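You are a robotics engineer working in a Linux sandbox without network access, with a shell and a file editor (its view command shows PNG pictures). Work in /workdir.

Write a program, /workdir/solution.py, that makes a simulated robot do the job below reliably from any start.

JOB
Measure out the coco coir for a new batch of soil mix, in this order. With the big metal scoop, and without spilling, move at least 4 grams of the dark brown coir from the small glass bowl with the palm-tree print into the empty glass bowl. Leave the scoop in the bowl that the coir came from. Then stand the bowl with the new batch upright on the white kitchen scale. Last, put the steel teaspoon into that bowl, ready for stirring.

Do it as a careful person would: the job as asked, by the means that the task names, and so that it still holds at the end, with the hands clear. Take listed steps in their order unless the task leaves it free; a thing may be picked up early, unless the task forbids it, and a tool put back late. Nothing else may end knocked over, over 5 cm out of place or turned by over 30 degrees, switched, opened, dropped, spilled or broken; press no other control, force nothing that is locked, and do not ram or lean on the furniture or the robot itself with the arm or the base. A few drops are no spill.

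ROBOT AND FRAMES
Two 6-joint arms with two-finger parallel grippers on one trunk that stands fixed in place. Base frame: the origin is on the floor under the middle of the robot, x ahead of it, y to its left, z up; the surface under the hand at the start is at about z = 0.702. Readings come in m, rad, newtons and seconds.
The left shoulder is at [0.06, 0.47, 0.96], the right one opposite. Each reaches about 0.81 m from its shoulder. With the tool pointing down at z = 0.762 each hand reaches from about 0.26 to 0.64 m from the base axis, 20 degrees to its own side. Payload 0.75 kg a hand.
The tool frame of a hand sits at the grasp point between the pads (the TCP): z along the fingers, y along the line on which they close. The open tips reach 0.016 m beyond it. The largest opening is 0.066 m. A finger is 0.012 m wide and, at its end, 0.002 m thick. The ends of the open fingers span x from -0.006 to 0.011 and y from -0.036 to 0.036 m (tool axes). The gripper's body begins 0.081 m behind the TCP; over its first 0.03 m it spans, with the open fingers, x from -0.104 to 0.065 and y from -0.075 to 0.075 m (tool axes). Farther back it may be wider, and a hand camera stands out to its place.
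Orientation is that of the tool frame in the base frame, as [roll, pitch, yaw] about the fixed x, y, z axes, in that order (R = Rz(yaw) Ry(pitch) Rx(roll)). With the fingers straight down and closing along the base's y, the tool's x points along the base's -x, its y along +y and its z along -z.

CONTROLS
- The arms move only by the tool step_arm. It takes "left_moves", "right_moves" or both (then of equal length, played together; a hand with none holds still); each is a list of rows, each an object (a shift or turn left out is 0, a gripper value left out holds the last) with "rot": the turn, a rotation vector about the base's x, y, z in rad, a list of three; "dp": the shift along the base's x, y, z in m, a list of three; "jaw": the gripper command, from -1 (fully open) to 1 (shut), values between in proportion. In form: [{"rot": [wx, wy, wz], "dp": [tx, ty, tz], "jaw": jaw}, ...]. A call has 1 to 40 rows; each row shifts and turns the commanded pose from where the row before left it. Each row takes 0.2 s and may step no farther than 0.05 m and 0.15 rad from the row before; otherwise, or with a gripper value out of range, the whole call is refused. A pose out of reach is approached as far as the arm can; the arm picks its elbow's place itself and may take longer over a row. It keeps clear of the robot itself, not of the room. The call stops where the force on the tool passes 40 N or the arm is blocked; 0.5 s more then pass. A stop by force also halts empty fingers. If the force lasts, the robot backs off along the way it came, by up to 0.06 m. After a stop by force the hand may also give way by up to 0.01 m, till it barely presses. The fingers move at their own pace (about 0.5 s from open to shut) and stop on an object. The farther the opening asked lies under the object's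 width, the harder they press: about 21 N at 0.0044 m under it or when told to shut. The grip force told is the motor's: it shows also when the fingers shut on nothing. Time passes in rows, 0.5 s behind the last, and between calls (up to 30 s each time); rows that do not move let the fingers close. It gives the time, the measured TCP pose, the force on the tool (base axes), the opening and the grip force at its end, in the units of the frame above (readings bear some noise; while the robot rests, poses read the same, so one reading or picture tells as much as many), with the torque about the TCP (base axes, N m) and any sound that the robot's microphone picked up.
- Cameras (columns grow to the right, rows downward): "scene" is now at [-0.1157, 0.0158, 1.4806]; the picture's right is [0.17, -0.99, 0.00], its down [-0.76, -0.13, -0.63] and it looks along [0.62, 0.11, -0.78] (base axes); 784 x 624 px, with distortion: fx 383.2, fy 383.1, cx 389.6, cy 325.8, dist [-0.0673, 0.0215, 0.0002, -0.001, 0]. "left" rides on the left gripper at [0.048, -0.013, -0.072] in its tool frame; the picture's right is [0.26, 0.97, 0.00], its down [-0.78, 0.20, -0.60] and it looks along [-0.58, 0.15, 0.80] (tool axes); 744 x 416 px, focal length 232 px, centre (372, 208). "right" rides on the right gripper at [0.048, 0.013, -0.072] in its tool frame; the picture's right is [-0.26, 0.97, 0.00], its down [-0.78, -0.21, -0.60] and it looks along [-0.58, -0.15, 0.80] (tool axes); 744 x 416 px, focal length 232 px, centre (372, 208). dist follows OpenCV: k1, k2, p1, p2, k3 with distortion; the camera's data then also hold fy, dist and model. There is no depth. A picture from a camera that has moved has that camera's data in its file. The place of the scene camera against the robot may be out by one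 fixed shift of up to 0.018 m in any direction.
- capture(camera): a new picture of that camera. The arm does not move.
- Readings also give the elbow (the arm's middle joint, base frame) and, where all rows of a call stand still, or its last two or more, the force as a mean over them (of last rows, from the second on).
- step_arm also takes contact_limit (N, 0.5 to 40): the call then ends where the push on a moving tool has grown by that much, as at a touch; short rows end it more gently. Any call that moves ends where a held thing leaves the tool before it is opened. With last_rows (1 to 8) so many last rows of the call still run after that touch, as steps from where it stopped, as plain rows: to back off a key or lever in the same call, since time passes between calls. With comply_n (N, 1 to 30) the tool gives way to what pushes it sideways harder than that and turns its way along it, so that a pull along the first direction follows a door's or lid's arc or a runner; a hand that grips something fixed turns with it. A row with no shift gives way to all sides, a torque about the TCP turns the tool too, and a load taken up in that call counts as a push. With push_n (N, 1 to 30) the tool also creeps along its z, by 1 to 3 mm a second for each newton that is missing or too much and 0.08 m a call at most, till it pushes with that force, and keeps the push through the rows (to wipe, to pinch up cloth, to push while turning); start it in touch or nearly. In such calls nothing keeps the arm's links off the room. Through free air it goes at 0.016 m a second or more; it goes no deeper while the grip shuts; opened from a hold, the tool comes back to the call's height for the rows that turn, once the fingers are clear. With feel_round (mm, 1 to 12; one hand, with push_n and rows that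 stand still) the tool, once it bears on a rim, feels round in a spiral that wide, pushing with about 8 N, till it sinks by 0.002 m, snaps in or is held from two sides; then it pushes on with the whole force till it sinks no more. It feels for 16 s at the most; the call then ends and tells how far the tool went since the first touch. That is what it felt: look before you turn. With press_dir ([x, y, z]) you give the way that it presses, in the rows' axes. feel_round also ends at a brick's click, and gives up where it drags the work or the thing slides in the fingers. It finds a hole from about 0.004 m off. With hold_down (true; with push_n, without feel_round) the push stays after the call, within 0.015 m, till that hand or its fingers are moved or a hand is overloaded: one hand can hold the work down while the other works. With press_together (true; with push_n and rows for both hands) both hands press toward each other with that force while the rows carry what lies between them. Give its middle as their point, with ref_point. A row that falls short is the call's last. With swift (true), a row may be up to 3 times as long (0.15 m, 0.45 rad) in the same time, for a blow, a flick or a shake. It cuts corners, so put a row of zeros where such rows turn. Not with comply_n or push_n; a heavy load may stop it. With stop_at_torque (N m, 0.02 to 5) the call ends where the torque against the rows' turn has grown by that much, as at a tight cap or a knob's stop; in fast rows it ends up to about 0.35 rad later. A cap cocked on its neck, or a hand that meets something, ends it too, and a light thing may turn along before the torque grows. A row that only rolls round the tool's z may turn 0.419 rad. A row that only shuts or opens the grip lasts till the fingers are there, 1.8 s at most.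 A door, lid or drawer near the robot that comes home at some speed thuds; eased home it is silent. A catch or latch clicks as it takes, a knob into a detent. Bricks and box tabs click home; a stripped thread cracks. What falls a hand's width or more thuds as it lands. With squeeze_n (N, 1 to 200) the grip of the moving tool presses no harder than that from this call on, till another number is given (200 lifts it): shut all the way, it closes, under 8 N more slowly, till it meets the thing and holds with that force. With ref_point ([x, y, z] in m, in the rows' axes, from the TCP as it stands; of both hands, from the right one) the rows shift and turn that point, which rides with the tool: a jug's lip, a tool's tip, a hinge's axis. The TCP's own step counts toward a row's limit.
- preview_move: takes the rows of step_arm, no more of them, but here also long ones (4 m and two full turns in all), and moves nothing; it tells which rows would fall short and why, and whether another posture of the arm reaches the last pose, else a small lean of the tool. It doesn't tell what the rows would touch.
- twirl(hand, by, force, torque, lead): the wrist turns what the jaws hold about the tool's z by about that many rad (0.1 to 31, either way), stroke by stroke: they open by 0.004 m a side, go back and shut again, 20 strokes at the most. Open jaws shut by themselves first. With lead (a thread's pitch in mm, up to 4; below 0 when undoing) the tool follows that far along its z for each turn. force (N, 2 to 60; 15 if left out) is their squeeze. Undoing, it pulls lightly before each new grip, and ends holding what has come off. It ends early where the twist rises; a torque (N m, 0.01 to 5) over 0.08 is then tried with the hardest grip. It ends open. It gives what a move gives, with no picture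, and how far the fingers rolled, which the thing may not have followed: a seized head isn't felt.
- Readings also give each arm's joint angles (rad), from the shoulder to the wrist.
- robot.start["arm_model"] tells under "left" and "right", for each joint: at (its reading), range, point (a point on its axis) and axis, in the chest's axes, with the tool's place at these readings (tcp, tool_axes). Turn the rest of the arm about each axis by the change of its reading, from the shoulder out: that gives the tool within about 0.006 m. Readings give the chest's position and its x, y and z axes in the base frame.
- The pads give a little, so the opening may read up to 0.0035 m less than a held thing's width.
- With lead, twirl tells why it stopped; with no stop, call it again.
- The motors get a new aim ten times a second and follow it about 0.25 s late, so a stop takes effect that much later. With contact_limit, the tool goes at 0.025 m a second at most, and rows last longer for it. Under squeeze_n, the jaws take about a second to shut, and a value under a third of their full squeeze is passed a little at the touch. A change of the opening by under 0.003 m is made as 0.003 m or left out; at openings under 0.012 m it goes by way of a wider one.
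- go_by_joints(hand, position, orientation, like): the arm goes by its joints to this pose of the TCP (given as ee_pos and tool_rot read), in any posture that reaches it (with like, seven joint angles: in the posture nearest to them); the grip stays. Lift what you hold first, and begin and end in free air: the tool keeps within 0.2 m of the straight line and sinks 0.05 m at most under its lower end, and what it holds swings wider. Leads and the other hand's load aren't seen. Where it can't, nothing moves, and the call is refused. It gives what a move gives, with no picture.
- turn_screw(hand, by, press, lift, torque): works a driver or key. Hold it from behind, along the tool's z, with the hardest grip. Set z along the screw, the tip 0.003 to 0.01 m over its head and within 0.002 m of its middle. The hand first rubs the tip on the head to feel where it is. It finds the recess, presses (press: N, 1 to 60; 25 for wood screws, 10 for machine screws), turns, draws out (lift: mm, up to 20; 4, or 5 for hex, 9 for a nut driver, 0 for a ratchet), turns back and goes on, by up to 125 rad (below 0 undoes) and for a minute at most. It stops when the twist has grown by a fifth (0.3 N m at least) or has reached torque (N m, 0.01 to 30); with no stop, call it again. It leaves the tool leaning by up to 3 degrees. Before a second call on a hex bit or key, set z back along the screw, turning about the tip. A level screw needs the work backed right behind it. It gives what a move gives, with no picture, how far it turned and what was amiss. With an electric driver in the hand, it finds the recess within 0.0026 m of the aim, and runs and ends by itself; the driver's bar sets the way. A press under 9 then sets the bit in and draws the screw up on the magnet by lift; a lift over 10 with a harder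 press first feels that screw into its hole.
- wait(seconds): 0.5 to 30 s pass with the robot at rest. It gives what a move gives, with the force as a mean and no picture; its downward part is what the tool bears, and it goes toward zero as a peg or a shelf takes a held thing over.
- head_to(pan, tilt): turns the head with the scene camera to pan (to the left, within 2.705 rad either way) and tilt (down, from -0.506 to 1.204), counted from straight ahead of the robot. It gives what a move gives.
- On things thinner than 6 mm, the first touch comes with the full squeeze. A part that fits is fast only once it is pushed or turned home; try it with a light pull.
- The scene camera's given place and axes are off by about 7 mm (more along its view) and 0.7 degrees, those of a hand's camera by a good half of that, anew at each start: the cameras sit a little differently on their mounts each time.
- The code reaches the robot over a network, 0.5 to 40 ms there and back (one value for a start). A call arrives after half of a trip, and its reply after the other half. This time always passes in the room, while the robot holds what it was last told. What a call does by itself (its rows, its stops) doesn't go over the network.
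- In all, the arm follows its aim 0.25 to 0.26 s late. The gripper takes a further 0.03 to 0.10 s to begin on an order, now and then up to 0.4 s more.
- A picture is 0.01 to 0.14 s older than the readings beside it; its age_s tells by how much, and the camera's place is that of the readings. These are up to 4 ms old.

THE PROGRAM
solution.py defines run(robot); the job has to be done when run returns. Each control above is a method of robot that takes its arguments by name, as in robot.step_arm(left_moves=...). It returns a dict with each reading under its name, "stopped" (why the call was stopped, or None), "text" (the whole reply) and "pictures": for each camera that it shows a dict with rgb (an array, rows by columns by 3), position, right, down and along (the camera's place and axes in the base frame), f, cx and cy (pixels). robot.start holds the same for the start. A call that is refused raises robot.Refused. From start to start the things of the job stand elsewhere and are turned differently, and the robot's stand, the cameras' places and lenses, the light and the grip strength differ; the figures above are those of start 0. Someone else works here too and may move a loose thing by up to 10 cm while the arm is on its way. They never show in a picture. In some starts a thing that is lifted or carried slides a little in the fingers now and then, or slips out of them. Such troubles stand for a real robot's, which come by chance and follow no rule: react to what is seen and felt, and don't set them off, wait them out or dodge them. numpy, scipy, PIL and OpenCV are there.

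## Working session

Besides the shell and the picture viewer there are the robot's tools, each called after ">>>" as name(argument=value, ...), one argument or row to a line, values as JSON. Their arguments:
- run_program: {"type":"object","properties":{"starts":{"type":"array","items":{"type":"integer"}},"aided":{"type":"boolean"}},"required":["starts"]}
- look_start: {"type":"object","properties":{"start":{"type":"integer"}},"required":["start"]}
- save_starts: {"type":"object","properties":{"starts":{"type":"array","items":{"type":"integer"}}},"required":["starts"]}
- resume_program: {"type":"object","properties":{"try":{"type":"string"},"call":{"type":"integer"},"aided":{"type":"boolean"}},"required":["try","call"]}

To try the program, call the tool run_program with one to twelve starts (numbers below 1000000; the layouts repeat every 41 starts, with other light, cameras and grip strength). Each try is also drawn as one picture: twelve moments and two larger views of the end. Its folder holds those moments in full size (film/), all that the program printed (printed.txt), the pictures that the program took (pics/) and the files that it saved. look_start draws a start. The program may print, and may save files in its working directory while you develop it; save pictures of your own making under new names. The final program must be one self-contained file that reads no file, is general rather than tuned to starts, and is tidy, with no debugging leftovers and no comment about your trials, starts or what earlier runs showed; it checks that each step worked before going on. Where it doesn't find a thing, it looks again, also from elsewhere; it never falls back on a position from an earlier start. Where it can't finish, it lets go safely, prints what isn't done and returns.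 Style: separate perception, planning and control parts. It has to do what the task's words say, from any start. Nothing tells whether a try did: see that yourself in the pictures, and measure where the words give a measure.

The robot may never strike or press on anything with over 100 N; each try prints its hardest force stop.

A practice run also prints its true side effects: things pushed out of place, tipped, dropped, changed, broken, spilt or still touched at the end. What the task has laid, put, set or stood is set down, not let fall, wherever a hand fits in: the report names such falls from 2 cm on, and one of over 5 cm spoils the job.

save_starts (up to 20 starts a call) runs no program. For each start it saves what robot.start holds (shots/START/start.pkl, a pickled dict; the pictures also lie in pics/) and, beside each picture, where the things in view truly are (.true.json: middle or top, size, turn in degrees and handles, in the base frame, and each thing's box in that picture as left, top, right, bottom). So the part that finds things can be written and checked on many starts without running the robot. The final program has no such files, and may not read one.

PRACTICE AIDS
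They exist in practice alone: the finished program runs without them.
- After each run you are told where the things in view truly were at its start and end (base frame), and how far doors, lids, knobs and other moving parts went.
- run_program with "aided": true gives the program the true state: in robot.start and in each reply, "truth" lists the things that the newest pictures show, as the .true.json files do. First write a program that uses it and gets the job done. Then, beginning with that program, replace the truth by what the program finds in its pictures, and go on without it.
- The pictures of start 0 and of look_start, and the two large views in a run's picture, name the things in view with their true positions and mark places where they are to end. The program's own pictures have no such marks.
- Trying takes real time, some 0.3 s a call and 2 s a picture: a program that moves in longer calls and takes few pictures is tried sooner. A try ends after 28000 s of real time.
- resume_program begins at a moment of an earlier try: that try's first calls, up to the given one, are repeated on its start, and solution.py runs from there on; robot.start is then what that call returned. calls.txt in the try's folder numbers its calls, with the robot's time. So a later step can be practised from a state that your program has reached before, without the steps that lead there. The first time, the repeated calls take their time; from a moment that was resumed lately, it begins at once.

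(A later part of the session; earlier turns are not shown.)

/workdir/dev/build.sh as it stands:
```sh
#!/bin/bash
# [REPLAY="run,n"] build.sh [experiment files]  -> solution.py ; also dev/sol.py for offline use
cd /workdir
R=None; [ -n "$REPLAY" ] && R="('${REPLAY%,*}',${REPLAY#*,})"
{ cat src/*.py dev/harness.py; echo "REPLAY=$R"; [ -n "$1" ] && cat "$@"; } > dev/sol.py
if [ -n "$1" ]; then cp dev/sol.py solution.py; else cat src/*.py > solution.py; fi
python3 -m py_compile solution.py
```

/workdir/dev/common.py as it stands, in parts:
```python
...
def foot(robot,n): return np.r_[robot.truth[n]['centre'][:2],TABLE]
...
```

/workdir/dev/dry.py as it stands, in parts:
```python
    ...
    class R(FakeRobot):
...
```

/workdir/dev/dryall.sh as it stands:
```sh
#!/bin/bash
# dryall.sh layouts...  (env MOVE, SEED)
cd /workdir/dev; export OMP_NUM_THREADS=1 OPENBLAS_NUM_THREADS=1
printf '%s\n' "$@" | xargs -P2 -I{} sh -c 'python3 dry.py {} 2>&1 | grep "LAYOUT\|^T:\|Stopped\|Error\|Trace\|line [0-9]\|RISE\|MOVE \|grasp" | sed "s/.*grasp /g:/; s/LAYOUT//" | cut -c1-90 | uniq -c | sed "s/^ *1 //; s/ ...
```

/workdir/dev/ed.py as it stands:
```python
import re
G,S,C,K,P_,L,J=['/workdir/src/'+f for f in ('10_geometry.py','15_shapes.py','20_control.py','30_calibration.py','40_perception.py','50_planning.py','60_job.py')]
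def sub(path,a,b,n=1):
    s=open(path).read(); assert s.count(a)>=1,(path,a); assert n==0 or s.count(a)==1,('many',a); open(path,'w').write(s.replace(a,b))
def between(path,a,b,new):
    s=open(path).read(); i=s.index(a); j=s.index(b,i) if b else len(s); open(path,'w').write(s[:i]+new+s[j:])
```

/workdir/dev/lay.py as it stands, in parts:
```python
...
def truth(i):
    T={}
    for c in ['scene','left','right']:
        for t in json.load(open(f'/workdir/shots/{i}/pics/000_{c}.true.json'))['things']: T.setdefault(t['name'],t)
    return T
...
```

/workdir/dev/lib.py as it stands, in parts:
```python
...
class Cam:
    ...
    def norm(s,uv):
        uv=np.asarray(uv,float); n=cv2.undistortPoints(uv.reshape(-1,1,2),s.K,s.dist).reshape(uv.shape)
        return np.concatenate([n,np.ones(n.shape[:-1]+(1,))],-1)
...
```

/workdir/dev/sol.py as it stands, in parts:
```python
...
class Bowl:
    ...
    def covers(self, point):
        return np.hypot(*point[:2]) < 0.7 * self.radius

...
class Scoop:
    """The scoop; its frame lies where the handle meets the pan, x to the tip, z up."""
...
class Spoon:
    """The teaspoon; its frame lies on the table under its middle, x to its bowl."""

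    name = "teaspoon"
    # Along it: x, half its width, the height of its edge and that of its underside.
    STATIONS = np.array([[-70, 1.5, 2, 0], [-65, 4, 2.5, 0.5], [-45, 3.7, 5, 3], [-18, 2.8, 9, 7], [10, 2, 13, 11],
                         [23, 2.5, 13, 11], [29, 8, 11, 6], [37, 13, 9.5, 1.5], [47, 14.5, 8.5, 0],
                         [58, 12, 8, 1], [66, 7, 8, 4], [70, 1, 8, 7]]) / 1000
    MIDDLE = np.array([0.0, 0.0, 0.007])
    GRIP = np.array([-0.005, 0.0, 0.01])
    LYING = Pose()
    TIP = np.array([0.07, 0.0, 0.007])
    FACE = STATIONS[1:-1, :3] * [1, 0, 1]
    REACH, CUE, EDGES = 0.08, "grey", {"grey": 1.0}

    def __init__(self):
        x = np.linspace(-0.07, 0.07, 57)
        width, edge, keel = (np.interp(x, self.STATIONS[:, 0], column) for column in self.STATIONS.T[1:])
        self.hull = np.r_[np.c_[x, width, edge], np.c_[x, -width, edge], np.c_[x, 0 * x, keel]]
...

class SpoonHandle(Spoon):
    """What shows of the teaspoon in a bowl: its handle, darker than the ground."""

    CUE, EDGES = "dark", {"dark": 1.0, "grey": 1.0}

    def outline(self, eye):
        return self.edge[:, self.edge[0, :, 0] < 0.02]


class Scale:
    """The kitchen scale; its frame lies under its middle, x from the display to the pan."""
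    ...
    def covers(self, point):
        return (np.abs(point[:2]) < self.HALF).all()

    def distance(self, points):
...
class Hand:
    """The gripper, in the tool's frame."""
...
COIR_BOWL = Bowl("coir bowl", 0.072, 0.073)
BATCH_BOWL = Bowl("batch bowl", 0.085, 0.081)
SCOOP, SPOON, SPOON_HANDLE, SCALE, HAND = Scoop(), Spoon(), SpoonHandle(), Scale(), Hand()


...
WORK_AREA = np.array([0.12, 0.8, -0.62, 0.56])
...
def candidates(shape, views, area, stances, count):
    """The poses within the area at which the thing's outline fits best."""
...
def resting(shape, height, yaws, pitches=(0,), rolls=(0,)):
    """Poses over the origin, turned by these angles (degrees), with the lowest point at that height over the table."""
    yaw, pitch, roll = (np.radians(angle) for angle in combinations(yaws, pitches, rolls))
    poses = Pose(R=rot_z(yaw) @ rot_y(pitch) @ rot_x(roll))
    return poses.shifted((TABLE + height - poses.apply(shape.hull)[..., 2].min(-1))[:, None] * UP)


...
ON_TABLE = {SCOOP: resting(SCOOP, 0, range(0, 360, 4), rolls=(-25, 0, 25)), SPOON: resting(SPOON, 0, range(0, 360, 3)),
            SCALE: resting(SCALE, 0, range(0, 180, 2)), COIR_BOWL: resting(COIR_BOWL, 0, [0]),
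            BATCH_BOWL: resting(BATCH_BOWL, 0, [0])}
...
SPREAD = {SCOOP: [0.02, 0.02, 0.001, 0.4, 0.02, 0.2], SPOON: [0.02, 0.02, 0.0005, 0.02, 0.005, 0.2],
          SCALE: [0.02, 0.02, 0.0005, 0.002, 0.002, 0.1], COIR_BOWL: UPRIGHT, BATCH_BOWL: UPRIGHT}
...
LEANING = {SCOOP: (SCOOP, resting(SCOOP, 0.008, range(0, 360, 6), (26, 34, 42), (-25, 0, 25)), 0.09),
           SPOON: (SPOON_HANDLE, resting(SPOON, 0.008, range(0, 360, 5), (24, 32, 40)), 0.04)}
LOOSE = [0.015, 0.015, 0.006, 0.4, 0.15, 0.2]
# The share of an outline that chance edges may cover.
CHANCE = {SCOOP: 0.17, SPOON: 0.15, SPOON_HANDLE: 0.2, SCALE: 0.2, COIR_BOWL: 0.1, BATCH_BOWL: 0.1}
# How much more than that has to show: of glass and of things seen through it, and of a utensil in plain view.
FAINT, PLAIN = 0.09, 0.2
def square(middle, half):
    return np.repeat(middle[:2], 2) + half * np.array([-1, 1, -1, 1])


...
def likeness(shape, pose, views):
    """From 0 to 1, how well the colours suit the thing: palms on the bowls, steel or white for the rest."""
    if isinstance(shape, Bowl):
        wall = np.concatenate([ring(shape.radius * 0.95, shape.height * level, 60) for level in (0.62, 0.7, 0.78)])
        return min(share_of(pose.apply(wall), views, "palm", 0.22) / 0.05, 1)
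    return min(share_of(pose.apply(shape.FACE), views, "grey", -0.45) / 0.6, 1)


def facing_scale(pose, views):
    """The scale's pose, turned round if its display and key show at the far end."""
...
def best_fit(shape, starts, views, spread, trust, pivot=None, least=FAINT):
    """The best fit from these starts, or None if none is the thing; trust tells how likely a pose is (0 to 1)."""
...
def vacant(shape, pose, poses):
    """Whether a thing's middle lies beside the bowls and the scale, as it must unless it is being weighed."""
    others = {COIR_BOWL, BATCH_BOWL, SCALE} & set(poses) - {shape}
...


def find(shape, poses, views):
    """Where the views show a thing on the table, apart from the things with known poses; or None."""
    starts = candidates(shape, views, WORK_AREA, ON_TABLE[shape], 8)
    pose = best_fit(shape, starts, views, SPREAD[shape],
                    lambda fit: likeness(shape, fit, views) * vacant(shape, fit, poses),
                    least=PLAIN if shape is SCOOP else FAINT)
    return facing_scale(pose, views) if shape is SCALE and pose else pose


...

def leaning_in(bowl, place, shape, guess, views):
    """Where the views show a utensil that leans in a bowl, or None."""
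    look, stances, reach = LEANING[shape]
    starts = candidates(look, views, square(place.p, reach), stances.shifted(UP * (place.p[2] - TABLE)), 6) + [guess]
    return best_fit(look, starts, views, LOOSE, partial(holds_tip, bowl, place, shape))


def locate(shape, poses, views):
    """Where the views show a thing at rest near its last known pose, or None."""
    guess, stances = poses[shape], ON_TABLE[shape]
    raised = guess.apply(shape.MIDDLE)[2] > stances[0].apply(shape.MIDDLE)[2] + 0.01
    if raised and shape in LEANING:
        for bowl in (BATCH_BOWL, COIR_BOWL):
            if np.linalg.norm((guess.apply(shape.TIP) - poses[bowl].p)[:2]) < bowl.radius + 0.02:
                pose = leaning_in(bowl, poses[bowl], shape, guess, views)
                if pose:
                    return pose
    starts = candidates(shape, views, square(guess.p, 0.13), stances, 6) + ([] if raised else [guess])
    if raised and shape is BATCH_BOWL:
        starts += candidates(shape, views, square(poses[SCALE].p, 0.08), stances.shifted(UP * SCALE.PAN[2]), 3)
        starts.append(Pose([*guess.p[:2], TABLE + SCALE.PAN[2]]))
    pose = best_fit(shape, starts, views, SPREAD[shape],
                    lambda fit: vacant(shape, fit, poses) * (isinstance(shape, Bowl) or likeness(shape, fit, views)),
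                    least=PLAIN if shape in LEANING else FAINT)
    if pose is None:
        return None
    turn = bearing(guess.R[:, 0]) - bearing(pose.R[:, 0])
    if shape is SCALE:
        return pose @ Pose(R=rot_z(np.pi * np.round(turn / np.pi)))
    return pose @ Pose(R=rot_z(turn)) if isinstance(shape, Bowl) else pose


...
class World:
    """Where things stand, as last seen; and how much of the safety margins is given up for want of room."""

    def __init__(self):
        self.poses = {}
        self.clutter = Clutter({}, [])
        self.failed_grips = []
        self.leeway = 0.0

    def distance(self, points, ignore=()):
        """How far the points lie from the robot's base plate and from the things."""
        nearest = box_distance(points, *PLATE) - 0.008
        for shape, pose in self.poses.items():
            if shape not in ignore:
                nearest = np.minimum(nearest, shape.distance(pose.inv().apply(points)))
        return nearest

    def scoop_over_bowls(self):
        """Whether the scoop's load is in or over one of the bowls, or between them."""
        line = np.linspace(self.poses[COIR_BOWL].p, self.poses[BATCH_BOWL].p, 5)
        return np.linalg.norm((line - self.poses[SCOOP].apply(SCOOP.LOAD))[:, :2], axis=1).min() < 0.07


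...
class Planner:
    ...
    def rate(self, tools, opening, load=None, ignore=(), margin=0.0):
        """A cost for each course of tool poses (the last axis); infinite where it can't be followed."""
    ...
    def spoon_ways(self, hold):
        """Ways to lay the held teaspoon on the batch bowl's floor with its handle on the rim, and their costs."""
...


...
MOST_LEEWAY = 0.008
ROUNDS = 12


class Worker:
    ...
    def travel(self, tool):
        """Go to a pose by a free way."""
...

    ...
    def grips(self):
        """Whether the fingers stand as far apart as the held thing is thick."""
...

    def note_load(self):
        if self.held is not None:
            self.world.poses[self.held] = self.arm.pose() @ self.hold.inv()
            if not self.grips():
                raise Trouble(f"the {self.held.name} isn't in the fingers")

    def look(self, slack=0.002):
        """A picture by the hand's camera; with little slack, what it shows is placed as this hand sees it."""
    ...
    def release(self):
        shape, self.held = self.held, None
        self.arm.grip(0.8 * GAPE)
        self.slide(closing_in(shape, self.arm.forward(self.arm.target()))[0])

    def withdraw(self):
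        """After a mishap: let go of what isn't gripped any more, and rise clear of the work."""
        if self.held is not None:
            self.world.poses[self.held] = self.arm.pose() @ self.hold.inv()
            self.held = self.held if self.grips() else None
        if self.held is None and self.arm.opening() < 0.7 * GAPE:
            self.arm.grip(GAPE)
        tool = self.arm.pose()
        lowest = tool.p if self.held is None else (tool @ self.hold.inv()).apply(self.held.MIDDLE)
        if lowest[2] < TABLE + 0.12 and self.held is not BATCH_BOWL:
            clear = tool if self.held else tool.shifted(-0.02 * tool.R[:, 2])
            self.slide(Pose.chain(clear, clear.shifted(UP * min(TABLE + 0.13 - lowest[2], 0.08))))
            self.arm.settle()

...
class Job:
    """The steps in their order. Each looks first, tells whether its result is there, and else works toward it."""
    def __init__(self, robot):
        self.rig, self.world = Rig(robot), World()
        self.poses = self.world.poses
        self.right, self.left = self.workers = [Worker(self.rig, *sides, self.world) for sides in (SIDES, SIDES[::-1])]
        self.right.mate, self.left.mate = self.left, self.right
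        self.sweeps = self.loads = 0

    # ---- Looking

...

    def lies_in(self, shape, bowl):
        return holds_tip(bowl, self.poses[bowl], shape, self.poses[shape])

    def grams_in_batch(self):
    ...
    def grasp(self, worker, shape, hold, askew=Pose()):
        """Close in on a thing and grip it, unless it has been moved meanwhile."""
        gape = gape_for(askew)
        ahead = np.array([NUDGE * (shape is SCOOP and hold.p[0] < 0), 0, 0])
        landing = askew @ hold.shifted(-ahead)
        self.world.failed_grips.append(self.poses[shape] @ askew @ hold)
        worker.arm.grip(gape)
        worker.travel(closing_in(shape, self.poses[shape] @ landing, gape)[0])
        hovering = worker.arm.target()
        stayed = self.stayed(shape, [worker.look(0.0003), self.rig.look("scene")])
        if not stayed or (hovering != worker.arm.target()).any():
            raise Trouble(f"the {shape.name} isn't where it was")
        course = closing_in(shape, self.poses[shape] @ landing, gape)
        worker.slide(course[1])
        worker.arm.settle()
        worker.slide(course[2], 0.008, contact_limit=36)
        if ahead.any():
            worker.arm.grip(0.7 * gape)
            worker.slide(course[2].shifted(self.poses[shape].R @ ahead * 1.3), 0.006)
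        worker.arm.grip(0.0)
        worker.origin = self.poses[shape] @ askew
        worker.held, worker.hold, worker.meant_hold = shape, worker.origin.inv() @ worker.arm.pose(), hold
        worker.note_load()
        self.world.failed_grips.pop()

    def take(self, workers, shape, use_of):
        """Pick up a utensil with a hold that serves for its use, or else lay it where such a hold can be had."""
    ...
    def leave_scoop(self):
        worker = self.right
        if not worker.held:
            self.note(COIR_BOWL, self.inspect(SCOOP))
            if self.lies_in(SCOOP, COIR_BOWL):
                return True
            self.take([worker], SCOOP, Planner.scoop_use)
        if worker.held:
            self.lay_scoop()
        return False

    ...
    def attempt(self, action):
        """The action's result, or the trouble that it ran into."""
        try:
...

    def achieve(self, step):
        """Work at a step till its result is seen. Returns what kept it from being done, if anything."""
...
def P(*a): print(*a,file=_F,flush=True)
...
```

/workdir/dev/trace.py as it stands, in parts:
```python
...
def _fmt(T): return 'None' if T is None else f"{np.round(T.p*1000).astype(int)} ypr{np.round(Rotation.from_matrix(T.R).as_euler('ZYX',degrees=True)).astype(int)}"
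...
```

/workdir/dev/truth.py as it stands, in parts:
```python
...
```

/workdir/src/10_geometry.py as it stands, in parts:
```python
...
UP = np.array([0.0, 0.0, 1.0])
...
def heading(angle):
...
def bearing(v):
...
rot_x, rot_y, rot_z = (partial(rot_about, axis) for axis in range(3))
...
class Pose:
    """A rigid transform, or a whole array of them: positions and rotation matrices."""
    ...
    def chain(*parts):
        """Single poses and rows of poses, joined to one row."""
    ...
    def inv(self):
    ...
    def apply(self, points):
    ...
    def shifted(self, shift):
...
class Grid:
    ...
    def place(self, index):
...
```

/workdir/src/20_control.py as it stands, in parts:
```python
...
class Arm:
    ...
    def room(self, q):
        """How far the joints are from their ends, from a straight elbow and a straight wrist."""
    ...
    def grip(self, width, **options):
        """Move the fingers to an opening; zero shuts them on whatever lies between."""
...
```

```bash
cd /workdir/dev; cp -r ../src src_1430; python3 - <<'E'
from ed import *
sub(S,'''class SpoonHandle(Spoon):
    """What shows of the teaspoon in a bowl: its handle, darker than the ground."""

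    CUE, EDGES = "dark", {"dark": 1.0, "grey": 1.0}

''','''class DarkSpoon(Spoon):
    """The teaspoon as it shows on the white scale: darker than the ground."""

    CUE, EDGES = "dark", {"dark": 1.0, "grey": 1.0}


class SpoonHandle(DarkSpoon):
    """What shows of the teaspoon in a bowl."""

''')
sub(S,'''        return (np.abs(point[:2]) < self.HALF).all()
''','''        return (np.abs(point[..., :2]) < self.HALF).all(-1)
''')
sub(S,'''SCOOP, SPOON, SPOON_HANDLE, SCALE, HAND = Scoop(), Spoon(), SpoonHandle(), Scale(), Hand()
''','''SCOOP, SCALE, HAND = Scoop(), Scale(), Hand()
SPOON, DARK_SPOON, SPOON_HANDLE = Spoon(), DarkSpoon(), SpoonHandle()
''')
sub(P_,'''LOOSE = [0.015, 0.015, 0.006, 0.4, 0.15, 0.2]
''','''LOOSE = [0.015, 0.015, 0.006, 0.4, 0.15, 0.2]
# How the teaspoon may lie on the scale: with one of its ends, or wholly.
PROPPED = Pose.chain(resting(SPOON, 0, range(0, 360, 4), (-7, 9.5)), resting(SPOON, SCALE.PAN[2], range(0, 360, 4)))
''')
sub(P_,'''CHANCE = {SCOOP: 0.17, SPOON: 0.15, SPOON_HANDLE: 0.2, SCALE: 0.2, COIR_BOWL: 0.1, BATCH_BOWL: 0.1}
''','''CHANCE = {SCOOP: 0.17, SPOON: 0.15, DARK_SPOON: 0.2, SPOON_HANDLE: 0.2, SCALE: 0.2, COIR_BOWL: 0.1, BATCH_BOWL: 0.1}
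''')
between(P_,'def find(shape','def leaning_in','''def propped(pose, scale):
    """The teaspoon's pose, pitched and raised to where it comes to rest on the table and the scale."""
    poses = Pose(pose.p, rot_z(bearing(pose.R[:, 0])) @ rot_y(np.radians(np.arange(-14, 15))))
    points = (scale.inv() @ poses).apply(SPOON.hull)
    poses = poses.shifted(np.outer((SCALE.PAN[2] * SCALE.covers(points) - points[..., 2]).max(-1), UP))
    return poses[poses.apply(SPOON.BALANCE)[:, 2].argmin()]


def over_scale(pose, poses):
    """Whether a part of the teaspoon lies over the scale, and none within the batch bowl's foot."""
    points = pose.apply(SPOON.hull)
    beside = np.linalg.norm((points - poses[BATCH_BOWL].p)[:, :2], axis=1).min() > BATCH_BOWL.radii[0]
    return beside and SCALE.covers(poses[SCALE].inv().apply(points)).any()


def on_scale(poses, views):
    """Where the views show the teaspoon lying on the scale, wholly or with one end; or None."""
    area = square(poses[SCALE].p, SCALE.REACH + 0.03)
    starts = [start for look in (SPOON, DARK_SPOON) for start in candidates(look, views, area, PROPPED, 10)]
    starts = [propped(start, poses[SCALE]) for start in starts + [poses[SPOON]]]
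    return best_fit(DARK_SPOON, starts, views, [0.02, 0.02, 0.002, 0.02, 0.04, 0.2],
                    partial(over_scale, poses=poses), least=PLAIN)


def find(shape, poses, views):
    """Where the views show a thing on the table, apart from the things with known poses; or None."""
    starts = candidates(shape, views, WORK_AREA, ON_TABLE[shape], 8)
    pose = best_fit(shape, starts, views, SPREAD[shape],
                    lambda fit: likeness(shape, fit, views) * vacant(shape, fit, poses),
                    least=PLAIN if shape is SCOOP else FAINT)
    return facing_scale(pose, views) if shape is SCALE and pose else pose


def holds_tip(bowl, place, shape, pose):
    """Whether a utensil's working end lies down in a bowl, and its middle on the wall."""
    tip, middle = (place.inv() @ pose).apply([shape.TIP, shape.MIDDLE])
    return np.hypot(*tip[:2]) < 0.9 * bowl.radius and tip[2] < 0.6 * bowl.height and middle[2] > 0.35 * bowl.height


''')
sub(S,'''    MIDDLE = np.array([0.0, 0.0, 0.007])
''','''    MIDDLE = np.array([0.0, 0.0, 0.007])
    BALANCE = np.array([0.012, 0.0, 0.007])
''')
sub(P_,'''                    least=PLAIN if shape in LEANING else FAINT)
    if pose is None:
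''','''                    least=PLAIN if shape in LEANING else FAINT)
    if shape is SPOON and (pose is None or over_scale(pose, poses)):
        return on_scale(poses, views) or pose
    if pose is None:
''')
sub(L,'''        self.failed_grips = []
''','''        self.failed_grips = []
        self.lost_at = {}
''')
sub(L,'''    """Where things stand, as last seen; and how much of the safety margins is given up for want of room."""
''','''    """Where things stand, as last seen, and what has gone amiss.

    That is: the grips that failed, the poses from which things slipped out of the fingers,
    and how much of the safety margins is given up for want of room.
    """
''')
sub(J,'''        shape, self.held = self.held, None
''','''        shape, self.held = self.held, None
        self.world.lost_at.pop(shape, None)
''')
sub(J,'''            self.held = self.held if self.grips() else None
''','''            if not self.grips():
                self.world.lost_at.setdefault(self.held, self.world.poses[self.held])
                self.held = None
''')
sub(J,'''        self.world.failed_grips.pop()
''','''        self.world.failed_grips.pop()
        self.world.lost_at.pop(shape, None)
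''')
sub(J,'''        self.world.lost_at.pop(shape, None)
        self.arm.grip(0.8''','''        self.arm.grip(0.8''')
sub(J,'''    def lies_in(self, shape, bowl):
        return holds_tip(bowl, self.poses[bowl], shape, self.poses[shape])
''','''    def laid_in(self, shape, bowl):
        """Whether a utensil lies in the bowl. One that fell in is taken up and laid anew, if a few tries do it."""
        pose = self.poses[shape]
        if not holds_tip(bowl, self.poses[bowl], shape, pose):
            return False
        fall = (self.world.lost_at.get(shape, pose).apply(shape.MIDDLE) - pose.apply(shape.MIDDLE))[2]
        self.retakes[shape] += fall > 0.02
        return fall <= 0.02 or self.retakes[shape] > MOST_RETAKES
''')
sub(J,'self.lies_in(','self.laid_in(',0)
sub(J,'''        self.sweeps = self.loads = 0
''','''        self.sweeps = self.loads = 0
        self.retakes = {SCOOP: 0, SPOON: 0}
''')
sub(J,'''ROUNDS = 12
''','''MOST_RETAKES = 5
ROUNDS = 12
''')
E
cat > drops.py <<'E'
# scenario: let the teaspoon fall near the scale on purpose, and watch the recovery
def _drop_work(job):
    job.achieve(job.survey); job.achieve(job.weigh)
    rng=np.random.default_rng(int(job.poses[SPOON].p[0]*1e5)); todo=[0]
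    bring=Job.bring_spoon
    def dropping(s,w):
        if not todo[0]: return bring(s,w)
        ways,cost=w.plan.spoon_ways(w.hold)
        for _ in range(200):
            a=rng.uniform(-2.2,0.9); r=rng.uniform(0.095,0.14) if rng.random()<0.8 else 0.0
            T=ways[rng.integers(24),0]; T=Pose(s.poses[BATCH_BOWL].p+heading(a)*r+UP*0.125,rot_z(bearing(T.R[:,0]))@rot_y(rng.uniform(0.1,0.6)))
            if np.isfinite(w.plan.rate((T@w.hold)[None,None],0.02,ignore=(SPOON,w.plan.other)))[0]: break
        w.travel(T@w.hold); w.arm.grip(0.03); todo[0]=0; P('DROP',_fmt(T)); w.note_load()
    Job.bring_spoon=dropping
    _ins=Job.inspect
    def ins(s,shape):
        try: return _ins(s,shape)
        finally:
            t=s.rig.robot.truth.get('teaspoon')
            if t: P('   TRUE',t['centre'],t['yaw'],t['tilt'],'est',s.poses[SPOON].apply(SPOON.MIDDLE),_fmt(s.poses[SPOON]))
    Job.inspect=ins
    for k in range(DROPS):
        todo[0]=1; job.retakes[SPOON]=0
        if k: job.world.lost_at[SPOON]=job.poses[SPOON].shifted(UP*0.1)
        problem=job.achieve(job.add_spoon); t=job.rig.robot.truth['teaspoon']
        print('| round',k,'dropped' if not todo[0] else 'NOT dropped',problem,job.retakes[SPOON],t['centre'],t['tilt']); P('ROUND',k,problem)
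        if problem or todo[0]: break
    for w in job.workers: job.attempt(w.park)
Job.work=_drop_work; DROPS=4; ROUNDS=7
Job.weigh=_weigh
E
cd ..; dev/build.sh dev/truth.py dev/trace.py; dev/dryall.sh 0 14; dev/build.sh dev/truth.py dev/trace.py dev/drops.py; grep -n "lost_at" src/*.py
```

```text
0|2 g:scoop|RISE [0.   0.   0.11]|g:batch bowl|g:teaspoon|RISE [0.   0.04 0.11]|
14|2 g:scoop|RISE [0.   0.   0.11]|g:batch bowl|2 g:teaspoon|RISE [0.   0.   0.11]|
src/50_planning.py:27:        self.lost_at = {}
src/60_job.py:76:                self.world.lost_at.setdefault(self.held, self.world.poses[self.held])
src/60_job.py:212:        fall = (self.world.lost_at.get(shape, pose).apply(shape.MIDDLE) - pose.apply(shape.MIDDLE))[2]
src/60_job.py:248:        self.world.lost_at.pop(shape, None)
```

>>> run_program(
  starts=[14,15,16,20,25,1],
  aided=true,
)

```text
start 14: the program ran to its end; ended at 1169 s after 639 calls; force stops 0; side effects: teaspoon was dropped, not set down; teaspoon was let fall 13 cm into its place; picture: runs/036_start14/film.png
truly, at the start (base frame, m): flour scoop middle [0.255, -0.361, 0.723], turned 133.0 degrees; small palm-print bowl middle [0.46, -0.22, 0.738], turned -90.0 degrees; medium palm-print bowl middle [0.37, -0.05, 0.742], turned -90.0 degrees; kitchen scale pan top [0.338, 0.14, 0.72], turned -90.0 degrees; teaspoon middle [0.552, -0.054, 0.709], turned -150.0 degrees; kitchen scale tare button middle [0.234, 0.085, 0.721], slid to -0.0 (shut 0.0, open 0.002); kitchen scale middle [0.32, 0.14, 0.711], turned -90.0 degrees; small flamingo bowl middle [0.61, 0.195, 0.738], turned -35.0 degrees; small nursery pot middle [0.495, -0.42, 0.744], turned -90.0 degrees; plain glass tumbler middle [0.515,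 0.325, 0.745], turned -20.0 degrees
truly, at the end (base frame, m): flour scoop middle [0.255, -0.361, 0.723], turned 133.0 degrees; small palm-print bowl middle [0.46, -0.22, 0.738], turned -90.0 degrees; medium palm-print bowl middle [0.36, 0.171, 0.76], turned -94.0 degrees; kitchen scale pan top [0.338, 0.14, 0.72], turned -90.0 degrees; teaspoon middle [0.441, 0.231, 0.71], turned -80.0 degrees; small nursery pot middle [0.495, -0.42, 0.744], turned -90.0 degrees; plain glass tumbler middle [0.515, 0.325, 0.745], turned -20.0 degrees; wooden spoon middle [0.25, -0.7, 0.71], turned -90.0 degrees
truly, parts that move: kitchen scale tare button slides from 0 (shut) to 2 (open) mm: -0 at the start, -0 to -0 on the way, -0 at the end
T: 163 the teaspoon isn't in the fingers
| round 0 dropped None 0 [0.325, 0.133, 0.759] 29
T: 230 the teaspoon isn't where it was
T: 262 the teaspoon isn't in the fingers
T: 338 the teaspoon isn't where it was last seen
T: 413 the teaspoon isn't where it was last seen
T: 488 the teaspoon isn't where it was last seen
T: 563 the teaspoon isn't where it was last seen
T: 639 the teaspoon isn't where it was last seen
| round 1 dropped the teaspoon isn't where it was last seen 2 [0.441, 0.231, 0.71] 176

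start 15: the program ran to its end; ended at 904 s after 500 calls; force stops 0; side effects: scale tare was pressed out of turn; teaspoon was dropped, not set down; teaspoon was let fall 9 cm into its place; picture: runs/036_start15/film.png
truly, at the start (base frame, m): flour scoop middle [0.274, -0.17, 0.723], turned -75.0 degrees; small palm-print bowl middle [0.51, -0.02, 0.738], turned -90.0 degrees; medium palm-print bowl middle [0.42, 0.15, 0.742], turned -90.0 degrees; kitchen scale pan top [0.388, 0.34, 0.72], turned -90.0 degrees; teaspoon middle [0.638, 0.153, 0.709], turned 103.0 degrees; small nursery pot middle [0.545, -0.22, 0.744], turned -90.0 degrees; kitchen scale tare button middle [0.284, 0.285, 0.721], slid to -0.0 (shut 0.0, open 0.002); kitchen scale middle [0.37, 0.34, 0.711], turned -90.0 degrees; potted climbing plant middle [0.74, -0.17, 0.815], turned -90.0 degrees
truly, at the end (base frame, m): flour scoop middle [0.274, -0.17, 0.723], turned -75.0 degrees; small palm-print bowl middle [0.51, -0.02, 0.738], turned -90.0 degrees; medium palm-print bowl middle [0.393, 0.338, 0.76], turned -88.0 degrees; kitchen scale pan top [0.394, 0.337, 0.72], turned -91.0 degrees; teaspoon middle [0.487, 0.287, 0.765], turned -36.0 degrees; wooden spoon middle [0.3, -0.5, 0.71], turned -90.0 degrees; measuring jug middle [0.55, -0.65, 0.774], turned -70.0 degrees; kitchen scale middle [0.376, 0.337, 0.711], turned -91.0 degrees; plain glass tumbler middle [0.565, 0.525, 0.745], turned -20.0 degrees; kitchen scale tare button middle [0.289, 0.283, 0.721], slid to -0.0 (shut 0.0, open 0.002)
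truly, parts that move: kitchen scale tare button slides from 0 (shut) to 2 (open) mm: -0 at the start, -0 to 2 on the way, -0 at the end; plant mister bottle trigger turns from 0 (shut) to 20 (open) degrees: -0 at the start, -0 to -0 on the way, -0 at the end; left table drawer slides from 0 (shut) to 300 (open) mm: 0 at the start, 0 to 0 on the way, 0 at the end; right table drawer slides from 0 (shut) to 300 (open) mm: 0 at the start, 0 to 0 on the way, 0 at the end
T: 143 the teaspoon isn't where it was
T: 176 the teaspoon isn't in the fingers
| round 0 dropped None 1 [0.372, 0.36, 0.764] 149
T: 258 the teaspoon isn't in the fingers
T: 278 the teaspoon can't be picked up where it lies
T: 294 the teaspoon isn't in the fingers
T: 386 the teaspoon isn't where it was last seen
T: 461 the teaspoon isn't where it was last seen
T: 477 the teaspoon isn't where it was
T: 496 the teaspoon isn't in the fingers
| round 1 dropped the teaspoon isn't in the fingers 1 [0.487, 0.287, 0.765] 68

start 16: the program ran to its end; ended at 1404 s after 776 calls; force stops 0; side effects: teaspoon was dropped, not set down; teaspoon was let fall 12 cm into its place; picture: runs/036_start16/film.png
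truly, at the start (base frame, m): flour scoop middle [0.25, -0.205, 0.723], turned -160.0 degrees; small palm-print bowl middle [0.46, -0.17, 0.738], turned -90.0 degrees; medium palm-print bowl middle [0.37, 0.0, 0.742], turned -90.0 degrees; kitchen scale pan top [0.338, 0.19, 0.72], turned -90.0 degrees; teaspoon middle [0.579, 0.058, 0.709], turned -86.0 degrees; kitchen scale middle [0.32, 0.19, 0.711], turned -90.0 degrees; kitchen scale tare button middle [0.234, 0.135, 0.721], slid to -0.0 (shut 0.0, open 0.002); small flamingo bowl middle [0.61, 0.245, 0.738], turned -35.0 degrees; plain glass tumbler middle [0.515, 0.375, 0.745], turned -20.0 degrees; palm-print tumbler middle [0.64, 0.385, 0.745], turned 0.0 degrees; paper cocktail parasol middle [0.821, 0.169, 0.83], turned -85.0 degrees
truly, at the end (base frame, m): flour scoop middle [0.25, -0.205, 0.723], turned -160.0 degrees; small palm-print bowl middle [0.46, -0.17, 0.738], turned -90.0 degrees; medium palm-print bowl middle [0.297, 0.184, 0.76], turned -92.0 degrees; kitchen scale pan top [0.338, 0.19, 0.72], turned -90.0 degrees; teaspoon middle [0.236, 0.115, 0.728], turned 2.0 degrees; small nursery pot middle [0.495, -0.37, 0.744], turned -90.0 degrees; wooden spoon middle [0.25, -0.65, 0.71], turned -90.0 degrees; plain glass tumbler middle [0.514, 0.378, 0.745], turned -20.0 degrees; measuring jug middle [0.5, -0.8, 0.774], turned -70.0 degrees
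truly, parts that move: kitchen scale tare button slides from 0 (shut) to 2 (open) mm: -0 at the start, -0 to -0 on the way, -0 at the end
T: 68 the batch bowl isn't where it was
T: 154 the teaspoon isn't in the fingers
T: 171 the teaspoon isn't where it was
T: 190 the teaspoon isn't in the fingers
T: 210 the teaspoon isn't in the fingers
T: 231 the teaspoon isn't in the fingers
| round 0 dropped None 0 [0.337, 0.215, 0.764] 150
T: 299 the teaspoon isn't where it was
T: 330 the teaspoon isn't in the fingers
| round 1 dropped None 2 [0.301, 0.187, 0.766] 147
T: 401 the teaspoon isn't in the fingers
T: 435 the teaspoon isn't in the fingers
T: 456 the teaspoon can't be picked up where it lies
T: 532 the teaspoon isn't where it was last seen
T: 626 the teaspoon isn't where it was last seen
T: 701 the teaspoon isn't where it was last seen
T: 776 the teaspoon isn't where it was last seen
| round 2 dropped the teaspoon isn't where it was last seen 2 [0.236, 0.115, 0.728] 176

start 20: the program ran to its end; ended at 1081 s after 607 calls; force stops 0; side effects: teaspoon was dropped, not set down; teaspoon was let fall 14 cm into its place; picture: runs/036_start20/film.png
truly, at the start (base frame, m): flour scoop middle [0.281, -0.253, 0.723], turned -136.0 degrees; small palm-print bowl middle [0.473, -0.173, 0.738], turned 177.0 degrees; medium palm-print bowl middle [0.42, 0.05, 0.742], turned -90.0 degrees; kitchen scale pan top [0.388, 0.24, 0.72], turned -90.0 degrees; teaspoon middle [0.53, 0.15, 0.709], turned -90.0 degrees; kitchen scale tare button middle [0.284, 0.185, 0.721], slid to -0.0 (shut 0.0, open 0.002); small nursery pot middle [0.545, -0.32, 0.744], turned -90.0 degrees; kitchen scale middle [0.37, 0.24, 0.711], turned -90.0 degrees;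 potted climbing plant middle [0.74, -0.27, 0.815], turned -90.0 degrees
truly, at the end (base frame, m): flour scoop middle [0.281, -0.253, 0.723], turned -136.0 degrees; small palm-print bowl middle [0.473, -0.173, 0.738], turned 177.0 degrees; medium palm-print bowl middle [0.389, 0.239, 0.76], turned -103.0 degrees; kitchen scale pan top [0.388, 0.24, 0.72], turned -90.0 degrees; teaspoon middle [0.459, 0.139, 0.71], turned 178.0 degrees; wooden spoon middle [0.3, -0.6, 0.71], turned -90.0 degrees; plain glass tumbler middle [0.565, 0.425, 0.745], turned -20.0 degrees; small nursery pot middle [0.545, -0.32, 0.744], turned -90.0 degrees; measuring jug middle [0.55, -0.75, 0.774], turned -70.0 degrees
truly, parts that move: kitchen scale tare button slides from 0 (shut) to 2 (open) mm: -0 at the start, -0 to -0 on the way, -0 at the end; left table drawer slides from 0 (shut) to 300 (open) mm: 0 at the start, 0 to 0 on the way, 0 at the end
T: 66 the batch bowl isn't where it was
T: 151 the teaspoon isn't in the fingers
T: 231 the teaspoon isn't where it was last seen
T: 305 the teaspoon isn't where it was last seen
T: 382 the teaspoon isn't where it was last seen
T: 459 the teaspoon isn't where it was last seen
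T: 533 the teaspoon isn't where it was last seen
T: 607 the teaspoon isn't where it was last seen
| round 0 dropped the teaspoon isn't where it was last seen 0 [0.459, 0.139, 0.71] 176

start 25: the program ran to its end; ended at 455 s after 250 calls; force stops 0; side effects: teaspoon was dropped, not set down; teaspoon was let fall 12 cm into its place; picture: runs/036_start25/film.png
truly, at the start (base frame, m): flour scoop middle [0.305, -0.331, 0.723], turned -79.0 degrees; small palm-print bowl middle [0.46, -0.17, 0.738], turned -90.0 degrees; medium palm-print bowl middle [0.37, 0.0, 0.742], turned -90.0 degrees; kitchen scale pan top [0.338, 0.19, 0.72], turned -90.0 degrees; teaspoon middle [0.537, -0.013, 0.709], turned 134.0 degrees; kitchen scale tare button middle [0.234, 0.135, 0.721], slid to -0.0 (shut 0.0, open 0.002); kitchen scale middle [0.32, 0.19, 0.711], turned -90.0 degrees; small nursery pot middle [0.495, -0.37, 0.744], turned -90.0 degrees; potted climbing plant middle [0.69, -0.32, 0.815], turned -90.0 degrees; small flamingo bowl middle [0.61, 0.245, 0.738], turned -35.0 degrees; plain glass tumbler middle [0.515, 0.375, 0.745], turned -20.0 degrees
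truly, at the end (base frame, m): flour scoop middle [0.305, -0.331, 0.723], turned -79.0 degrees; small palm-print bowl middle [0.46, -0.17, 0.738], turned -90.0 degrees; medium palm-print bowl middle [0.344, 0.185, 0.76], turned -92.0 degrees; kitchen scale pan top [0.346, 0.183, 0.72], turned -90.0 degrees; teaspoon middle [0.439, 0.106, 0.709], turned 61.0 degrees; small nursery pot middle [0.495, -0.37, 0.744], turned -90.0 degrees; wooden spoon middle [0.25, -0.65, 0.71], turned -90.0 degrees; plain glass tumbler middle [0.515, 0.375, 0.745], turned -20.0 degrees; measuring jug middle [0.5, -0.8, 0.774], turned -70.0 degrees
truly, parts that move: kitchen scale tare button slides from 0 (shut) to 2 (open) mm: -0 at the start, -0 to -0 on the way, -0 at the end
T: 120 the teaspoon isn't where it was
T: 172 the teaspoon isn't in the fingers
T: 189 the teaspoon isn't in the fingers
T: 214 the teaspoon isn't where it was
T: 230 the teaspoon isn't in the fingers
T: 247 the teaspoon isn't where it was
| round 0 dropped the teaspoon isn't where it was 0 [0.439, 0.106, 0.709] 5

start 1: the program ran to its end; ended at 1323 s after 697 calls; force stops 0; side effects: scale tare was pressed out of turn; picture: runs/036_start1/film.png
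truly, at the start (base frame, m): flour scoop middle [0.323, -0.315, 0.723], turned -129.0 degrees; small palm-print bowl middle [0.51, -0.22, 0.738], turned -90.0 degrees; medium palm-print bowl middle [0.42, -0.05, 0.742], turned -90.0 degrees; kitchen scale pan top [0.388, 0.14, 0.72], turned -90.0 degrees; teaspoon middle [0.554, -0.057, 0.709], turned 84.0 degrees; kitchen scale tare button middle [0.284, 0.085, 0.721], slid to -0.0 (shut 0.0, open 0.002); kitchen scale middle [0.37, 0.14, 0.711], turned -90.0 degrees; small nursery pot middle [0.545, -0.42, 0.744], turned -90.0 degrees; plain glass tumbler middle [0.565, 0.325, 0.745], turned -20.0 degrees; small flamingo bowl middle [0.66, 0.195, 0.738], turned -35.0 degrees; potted climbing plant middle [0.74, -0.37, 0.815], turned -90.0 degrees
truly, at the end (base frame, m): flour scoop middle [0.323, -0.315, 0.723], turned -129.0 degrees; small palm-print bowl middle [0.51, -0.22, 0.738], turned -90.0 degrees; medium palm-print bowl middle [0.407, 0.184, 0.76], turned -101.0 degrees; kitchen scale pan top [0.398, 0.145, 0.72], turned -88.0 degrees; teaspoon middle [0.536, 0.17, 0.71], turned 96.0 degrees; small nursery pot middle [0.545, -0.42, 0.744], turned -90.0 degrees; wooden spoon middle [0.3, -0.7, 0.71], turned -90.0 degrees
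truly, parts that move: kitchen scale tare button slides from 0 (shut) to 2 (open) mm: -0 at the start, -0 to 2 on the way, -0 at the end; left table drawer slides from 0 (shut) to 300 (open) mm: 0 at the start, 0 to 0 on the way, 0 at the end
T: 160 the teaspoon isn't in the fingers
T: 173 the teaspoon isn't where it was
T: 186 the teaspoon isn't where it was
| round 0 dropped None 3 [0.379, 0.128, 0.758] 29
T: 254 the teaspoon isn't where it was
T: 267 the teaspoon isn't where it was
T: 299 the teaspoon isn't in the fingers
T: 313 the teaspoon isn't where it was
T: 326 the teaspoon isn't where it was
| round 1 dropped None 6 [0.395, 0.125, 0.76] 31
T: 363 the teaspoon isn't in the fingers
| round 2 dropped None 1 [0.363, 0.165, 0.771] 43
T: 471 the teaspoon isn't in the fingers
T: 489 the teaspoon isn't in the fingers
T: 524 the teaspoon isn't where it was
T: 565 the teaspoon isn't where it was
T: 582 the teaspoon isn't in the fingers
T: 664 the teaspoon isn't where it was last seen
T: 696 the teaspoon isn't where it was
| round 3 dropped the teaspoon isn't where it was 1 [0.536, 0.17, 0.71] 176
```

```bash
cd /workdir/runs; for s in 20 25 14; do echo "=== $s"; sed -n '/DROP/,$p' 036_start$s/out.txt | grep "DROP\|TRUE\|TROUBLE\|MOVED\|locate teas\|find\|->\|STOPPED" | cut -c1-165 | sed 's/^ *//' | head -42; done
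```

```text
=== 20
DROP [421 104 845] ypr[-165   23    0]
TROUBLE 151 the teaspoon isn't in the fingers
#21 locate teaspoon v47-49 None ev - other 0.41/206  0.9s
#22 locate teaspoon v47-51 None ev - other 0.41/295  1.0s
#23 locate teaspoon v48-53 None ev - other 0.34/296  1.1s
#24 locate teaspoon v50-55 None ev - other 0.38/285  1.0s
#25 locate teaspoon v52-57 None ev - other 0.38/270  1.1s
#26 find teaspoon v58-74 None ev - other 0.24/850  2.5s
TRUE [0.459, 0.139, 0.71] 178.0 176 est [0.419 0.103 0.847] [421 103 840] ypr[-165   23   -1]
TROUBLE 231 the teaspoon isn't where it was last seen
#27 locate teaspoon v75-77 None ev - other 0.38/252  1.0s
#28 locate teaspoon v75-79 None ev - other 0.37/317  1.1s
#29 locate teaspoon v76-81 None ev - other 0.39/297  1.1s
#30 locate teaspoon v78-83 None ev - other 0.33/350  1.2s
#31 locate teaspoon v80-85 None ev - other 0.37/353  1.2s
#32 find teaspoon v86-101 None ev - other 0.20/945  2.4s
TRUE [0.459, 0.139, 0.71] 178.0 176 est [0.419 0.103 0.847] [421 103 840] ypr[-165   23   -1]
TROUBLE 305 the teaspoon isn't where it was last seen
#33 locate teaspoon v102-104 None ev - other 0.39/252  1.1s
#34 locate teaspoon v102-106 None ev - other 0.37/314  1.3s
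#35 locate teaspoon v103-108 None ev - other 0.38/293  1.2s
#36 locate teaspoon v105-110 None ev - other 0.32/360  1.2s
#37 locate teaspoon v107-112 None ev - other 0.35/354  1.2s
#38 find teaspoon v113-129 None ev - other 0.21/1011  2.6s
TRUE [0.459, 0.139, 0.71] 178.0 176 est [0.419 0.103 0.847] [421 103 840] ypr[-165   23   -1]
TROUBLE 382 the teaspoon isn't where it was last seen
#39 locate teaspoon v130-132 None ev - other 0.39/253  1.1s
#40 locate teaspoon v130-134 None ev - other 0.38/318  1.3s
#41 locate teaspoon v131-136 None ev - other 0.40/297  1.3s
#42 locate teaspoon v133-138 None ev - other 0.33/351  1.3s
#43 locate teaspoon v135-140 None ev - other 0.32/360  1.2s
#44 find teaspoon v141-157 None ev - other 0.24/849  2.7s
TRUE [0.459, 0.139, 0.71] 178.0 176 est [0.419 0.103 0.847] [421 103 840] ypr[-165   23   -1]
TROUBLE 459 the teaspoon isn't where it was last seen
#45 locate teaspoon v158-160 None ev - other 0.42/216  1.1s
#46 locate teaspoon v158-162 None ev - other 0.43/306  1.2s
#47 locate teaspoon v159-164 None ev - other 0.37/306  1.3s
#48 locate teaspoon v161-166 None ev - other 0.34/270  1.1s
#49 locate teaspoon v163-168 None ev - other 0.35/360  1.4s
#50 find teaspoon v169-184 None ev - other 0.19/925  2.7s
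TRUE [0.459, 0.139, 0.71] 178.0 176 est [0.419 0.103 0.847] [421 103 840] ypr[-165   23   -1]
TROUBLE 533 the teaspoon isn't where it was last seen
=== 25
DROP [462 158 845] ypr[-1  9  0]
TROUBLE 172 the teaspoon isn't in the fingers
#24 locate teaspoon v51-53 [431 109 711] ypr[56 10  0] ev 0.46/255 other 0.32/203 moved [ -29  -49 -130] 57deg 0.9s
TRUE [0.431, 0.111, 0.709] 56.0 13 est [0.432 0.11  0.718] [431 109 711] ypr[56 10  0]
#26 locate teaspoon v54-55 [432 108 710] ypr[60  8  0] ev 0.42/154 other 0.34/147 moved [ 0 -2  0] 4deg 0.7s
MOVED 189 medium palm-print bowl [0.338, 0.191, 0.76] -92.0 -> [0.346, 0.183, 0.76] -91.0 tilt 0
MOVED 189 teaspoon [0.431, 0.111, 0.709] 56.0 -> [0.439, 0.106, 0.709] 60.0 tilt 18
MOVED 189 kitchen scale [0.32, 0.19, 0.711] -90.0 -> [0.328, 0.183, 0.711] -90.0 tilt 0
TROUBLE 189 the teaspoon isn't in the fingers
#27 locate teaspoon v56-58 [440 105 702] ypr[58  0  0] ev 0.38/270 other 0.21/238 moved [ 7 -3 -8] 8deg 0.2s
TRUE [0.439, 0.106, 0.709] 60.0 18 est [0.44  0.105 0.709] [440 105 702] ypr[58  0  0]
#29 locate teaspoon v59-60 None ev - other 0.40/161  0.7s
#30 locate teaspoon v61-63 [440 105 702] ypr[58  0  0] ev 0.41/270 other 0.22/241 moved [0 0 0] 1deg 0.2s
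TRUE [0.439, 0.106, 0.709] 60.0 18 est [0.44  0.105 0.709] [440 105 702] ypr[58  0  0]
TROUBLE 214 the teaspoon isn't where it was
#31 locate teaspoon v64-66 [440 105 702] ypr[58  0  0] ev 0.40/270 other 0.24/240 moved [0 0 0] 0deg 0.2s
TRUE [0.439, 0.106, 0.709] 60.0 18 est [0.44  0.105 0.709] [440 105 702] ypr[58  0  0]
#33 locate teaspoon v67-68 [441 106 702] ypr[58  0  0] ev 0.42/129 other 0.20/169 moved [1 1 0] 0deg 0.2s
MOVED 230 teaspoon [0.439, 0.106, 0.709] 60.0 -> [0.439, 0.106, 0.709] 61.0 tilt 5
TROUBLE 230 the teaspoon isn't in the fingers
#34 locate teaspoon v69-71 [440 106 702] ypr[61  0  0] ev 0.44/178 other 0.33/134 moved [-1  0  0] 3deg 0.2s
TRUE [0.439, 0.106, 0.709] 61.0 5 est [0.44  0.106 0.709] [440 106 702] ypr[61  0  0]
#36 locate teaspoon v72-73 [294  93 707] ypr[-172   -3    0] ev 0.44/138 other 0.45/164 moved [-146  -13    5] 127deg 0.8s
TROUBLE 247 the teaspoon isn't where it was
=== 14
DROP [438 152 845] ypr[43 24  0]
TROUBLE 163 the teaspoon isn't in the fingers
#21 locate teaspoon v47-49 [453  96 710] ypr[55  8  0] ev 0.45/262 other 0.29/270 moved [  13  -57 -132] 19deg 0.8s
TRUE [0.458, 0.099, 0.709] 58.0 18 est [0.454 0.097 0.717] [453  96 710] ypr[55  8  0]
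#23 locate teaspoon v50-51 [458 103 710] ypr[55  9  0] ev 0.43/120 other 0.36/142 moved [ 5  7 -1] 1deg 0.7s
MOVED 181 teaspoon [0.458, 0.099, 0.709] 58.0 -> [0.458, 0.099, 0.709] 56.0 tilt 13
-> left open 0.0045 planned [-8 -1 17] ypr[   0    0 -175] err [ 1.124 -0.634  0.286]
MOVED 208 medium palm-print bowl [0.336, 0.141, 0.76] -94.0 -> [0.336, 0.14, 0.761] -93.0 tilt 1
MOVED 209 medium palm-print bowl [0.336, 0.14, 0.761] -93.0 -> [0.337, 0.141, 0.76] -94.0 tilt 0
MOVED 209 teaspoon [0.3, 0.11, 0.774] 45.0 -> [0.325, 0.133, 0.759] 43.0 tilt 29
#26 locate teaspoon v60-62 [316 131 751] ypr[47 27 18] ev 0.56/162 other 0.44/162 moved [ 16  17 -19] 19deg 0.2s
TRUE [0.325, 0.133, 0.759] 43.0 29 est [0.32  0.131 0.757] [316 131 751] ypr[47 27 18]
#28 locate teaspoon v63-65 [317 131 751] ypr[48 28 16] ev 0.55/108 other 0.41/108 moved [0 0 0] 2deg 0.2s
TRUE [0.325, 0.133, 0.759] 43.0 29 est [0.32  0.132 0.757] [317 131 751] ypr[48 28 16]
#30 locate teaspoon v66-67 [329 124 756] ypr[ 39  19 -61] ev 0.50/100 other 0.56/63 moved [ 6 -2  2] 74deg 0.2s
TROUBLE 230 the teaspoon isn't where it was
#31 locate teaspoon v68-70 [318 128 752] ypr[44 28  2] ev 0.57/117 other 0.38/112 moved [-6  1  0] 62deg 0.2s
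TRUE [0.325, 0.133, 0.759] 43.0 29 est [0.321 0.13  0.759] [318 128 752] ypr[44 28  2]
#33 locate teaspoon v71-72 [314 129 755] ypr[46 28 12] ev 0.64/102 other 0.59/60 moved [-3  0  2] 10deg 0.2s
-> left open 0.0051 planned [-11   0  18] ypr[  0 -15 180] err [ 0.058 -0.06  -0.341]
MOVED 248 medium palm-print bowl [0.337, 0.141, 0.76] -94.0 -> [0.36, 0.171, 0.76] -94.0 tilt 0
DROP [479 178 845] ypr[-77  26   0]
TROUBLE 262 the teaspoon isn't in the fingers
MOVED 263 teaspoon [0.442, 0.232, 0.71] -81.0 -> [0.441, 0.231, 0.71] -80.0 tilt 176
#35 locate teaspoon v77-79 None ev - other 0.43/270  1.0s
#36 locate teaspoon v77-81 None ev - other 0.37/360  1.1s
#37 locate teaspoon v78-83 None ev - other 0.37/360  1.3s
#38 locate teaspoon v80-85 None ev - other 0.29/358  1.2s
#39 locate teaspoon v82-87 None ev - other 0.39/360  1.3s
#40 find teaspoon v88-104 None ev - other 0.20/890  2.6s
TRUE [0.441, 0.231, 0.71] -80.0 176 est [0.481 0.174 0.851] [480 177 845] ypr[-77  26   0]
TROUBLE 338 the teaspoon isn't where it was last seen
#41 locate teaspoon v105-107 None ev - other 0.40/270  1.0s
#42 locate teaspoon v105-109 None ev - other 0.35/360  1.3s
#43 locate teaspoon v106-111 None ev - other 0.33/360  1.2s
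#44 locate teaspoon v108-113 None ev - other 0.32/360  1.2s
#45 locate teaspoon v110-115 None ev - other 0.36/360  1.2s
#46 find teaspoon v116-132 None ev - other 0.18/850  2.6s
TRUE [0.441, 0.231, 0.71] -80.0 176 est [0.481 0.174 0.851] [480 177 845] ypr[-77  26   0]
TROUBLE 413 the teaspoon isn't where it was last seen
#47 locate teaspoon v133-135 None ev - other 0.38/270  1.0s
#48 locate teaspoon v133-137 None ev - other 0.35/360  1.3s
```

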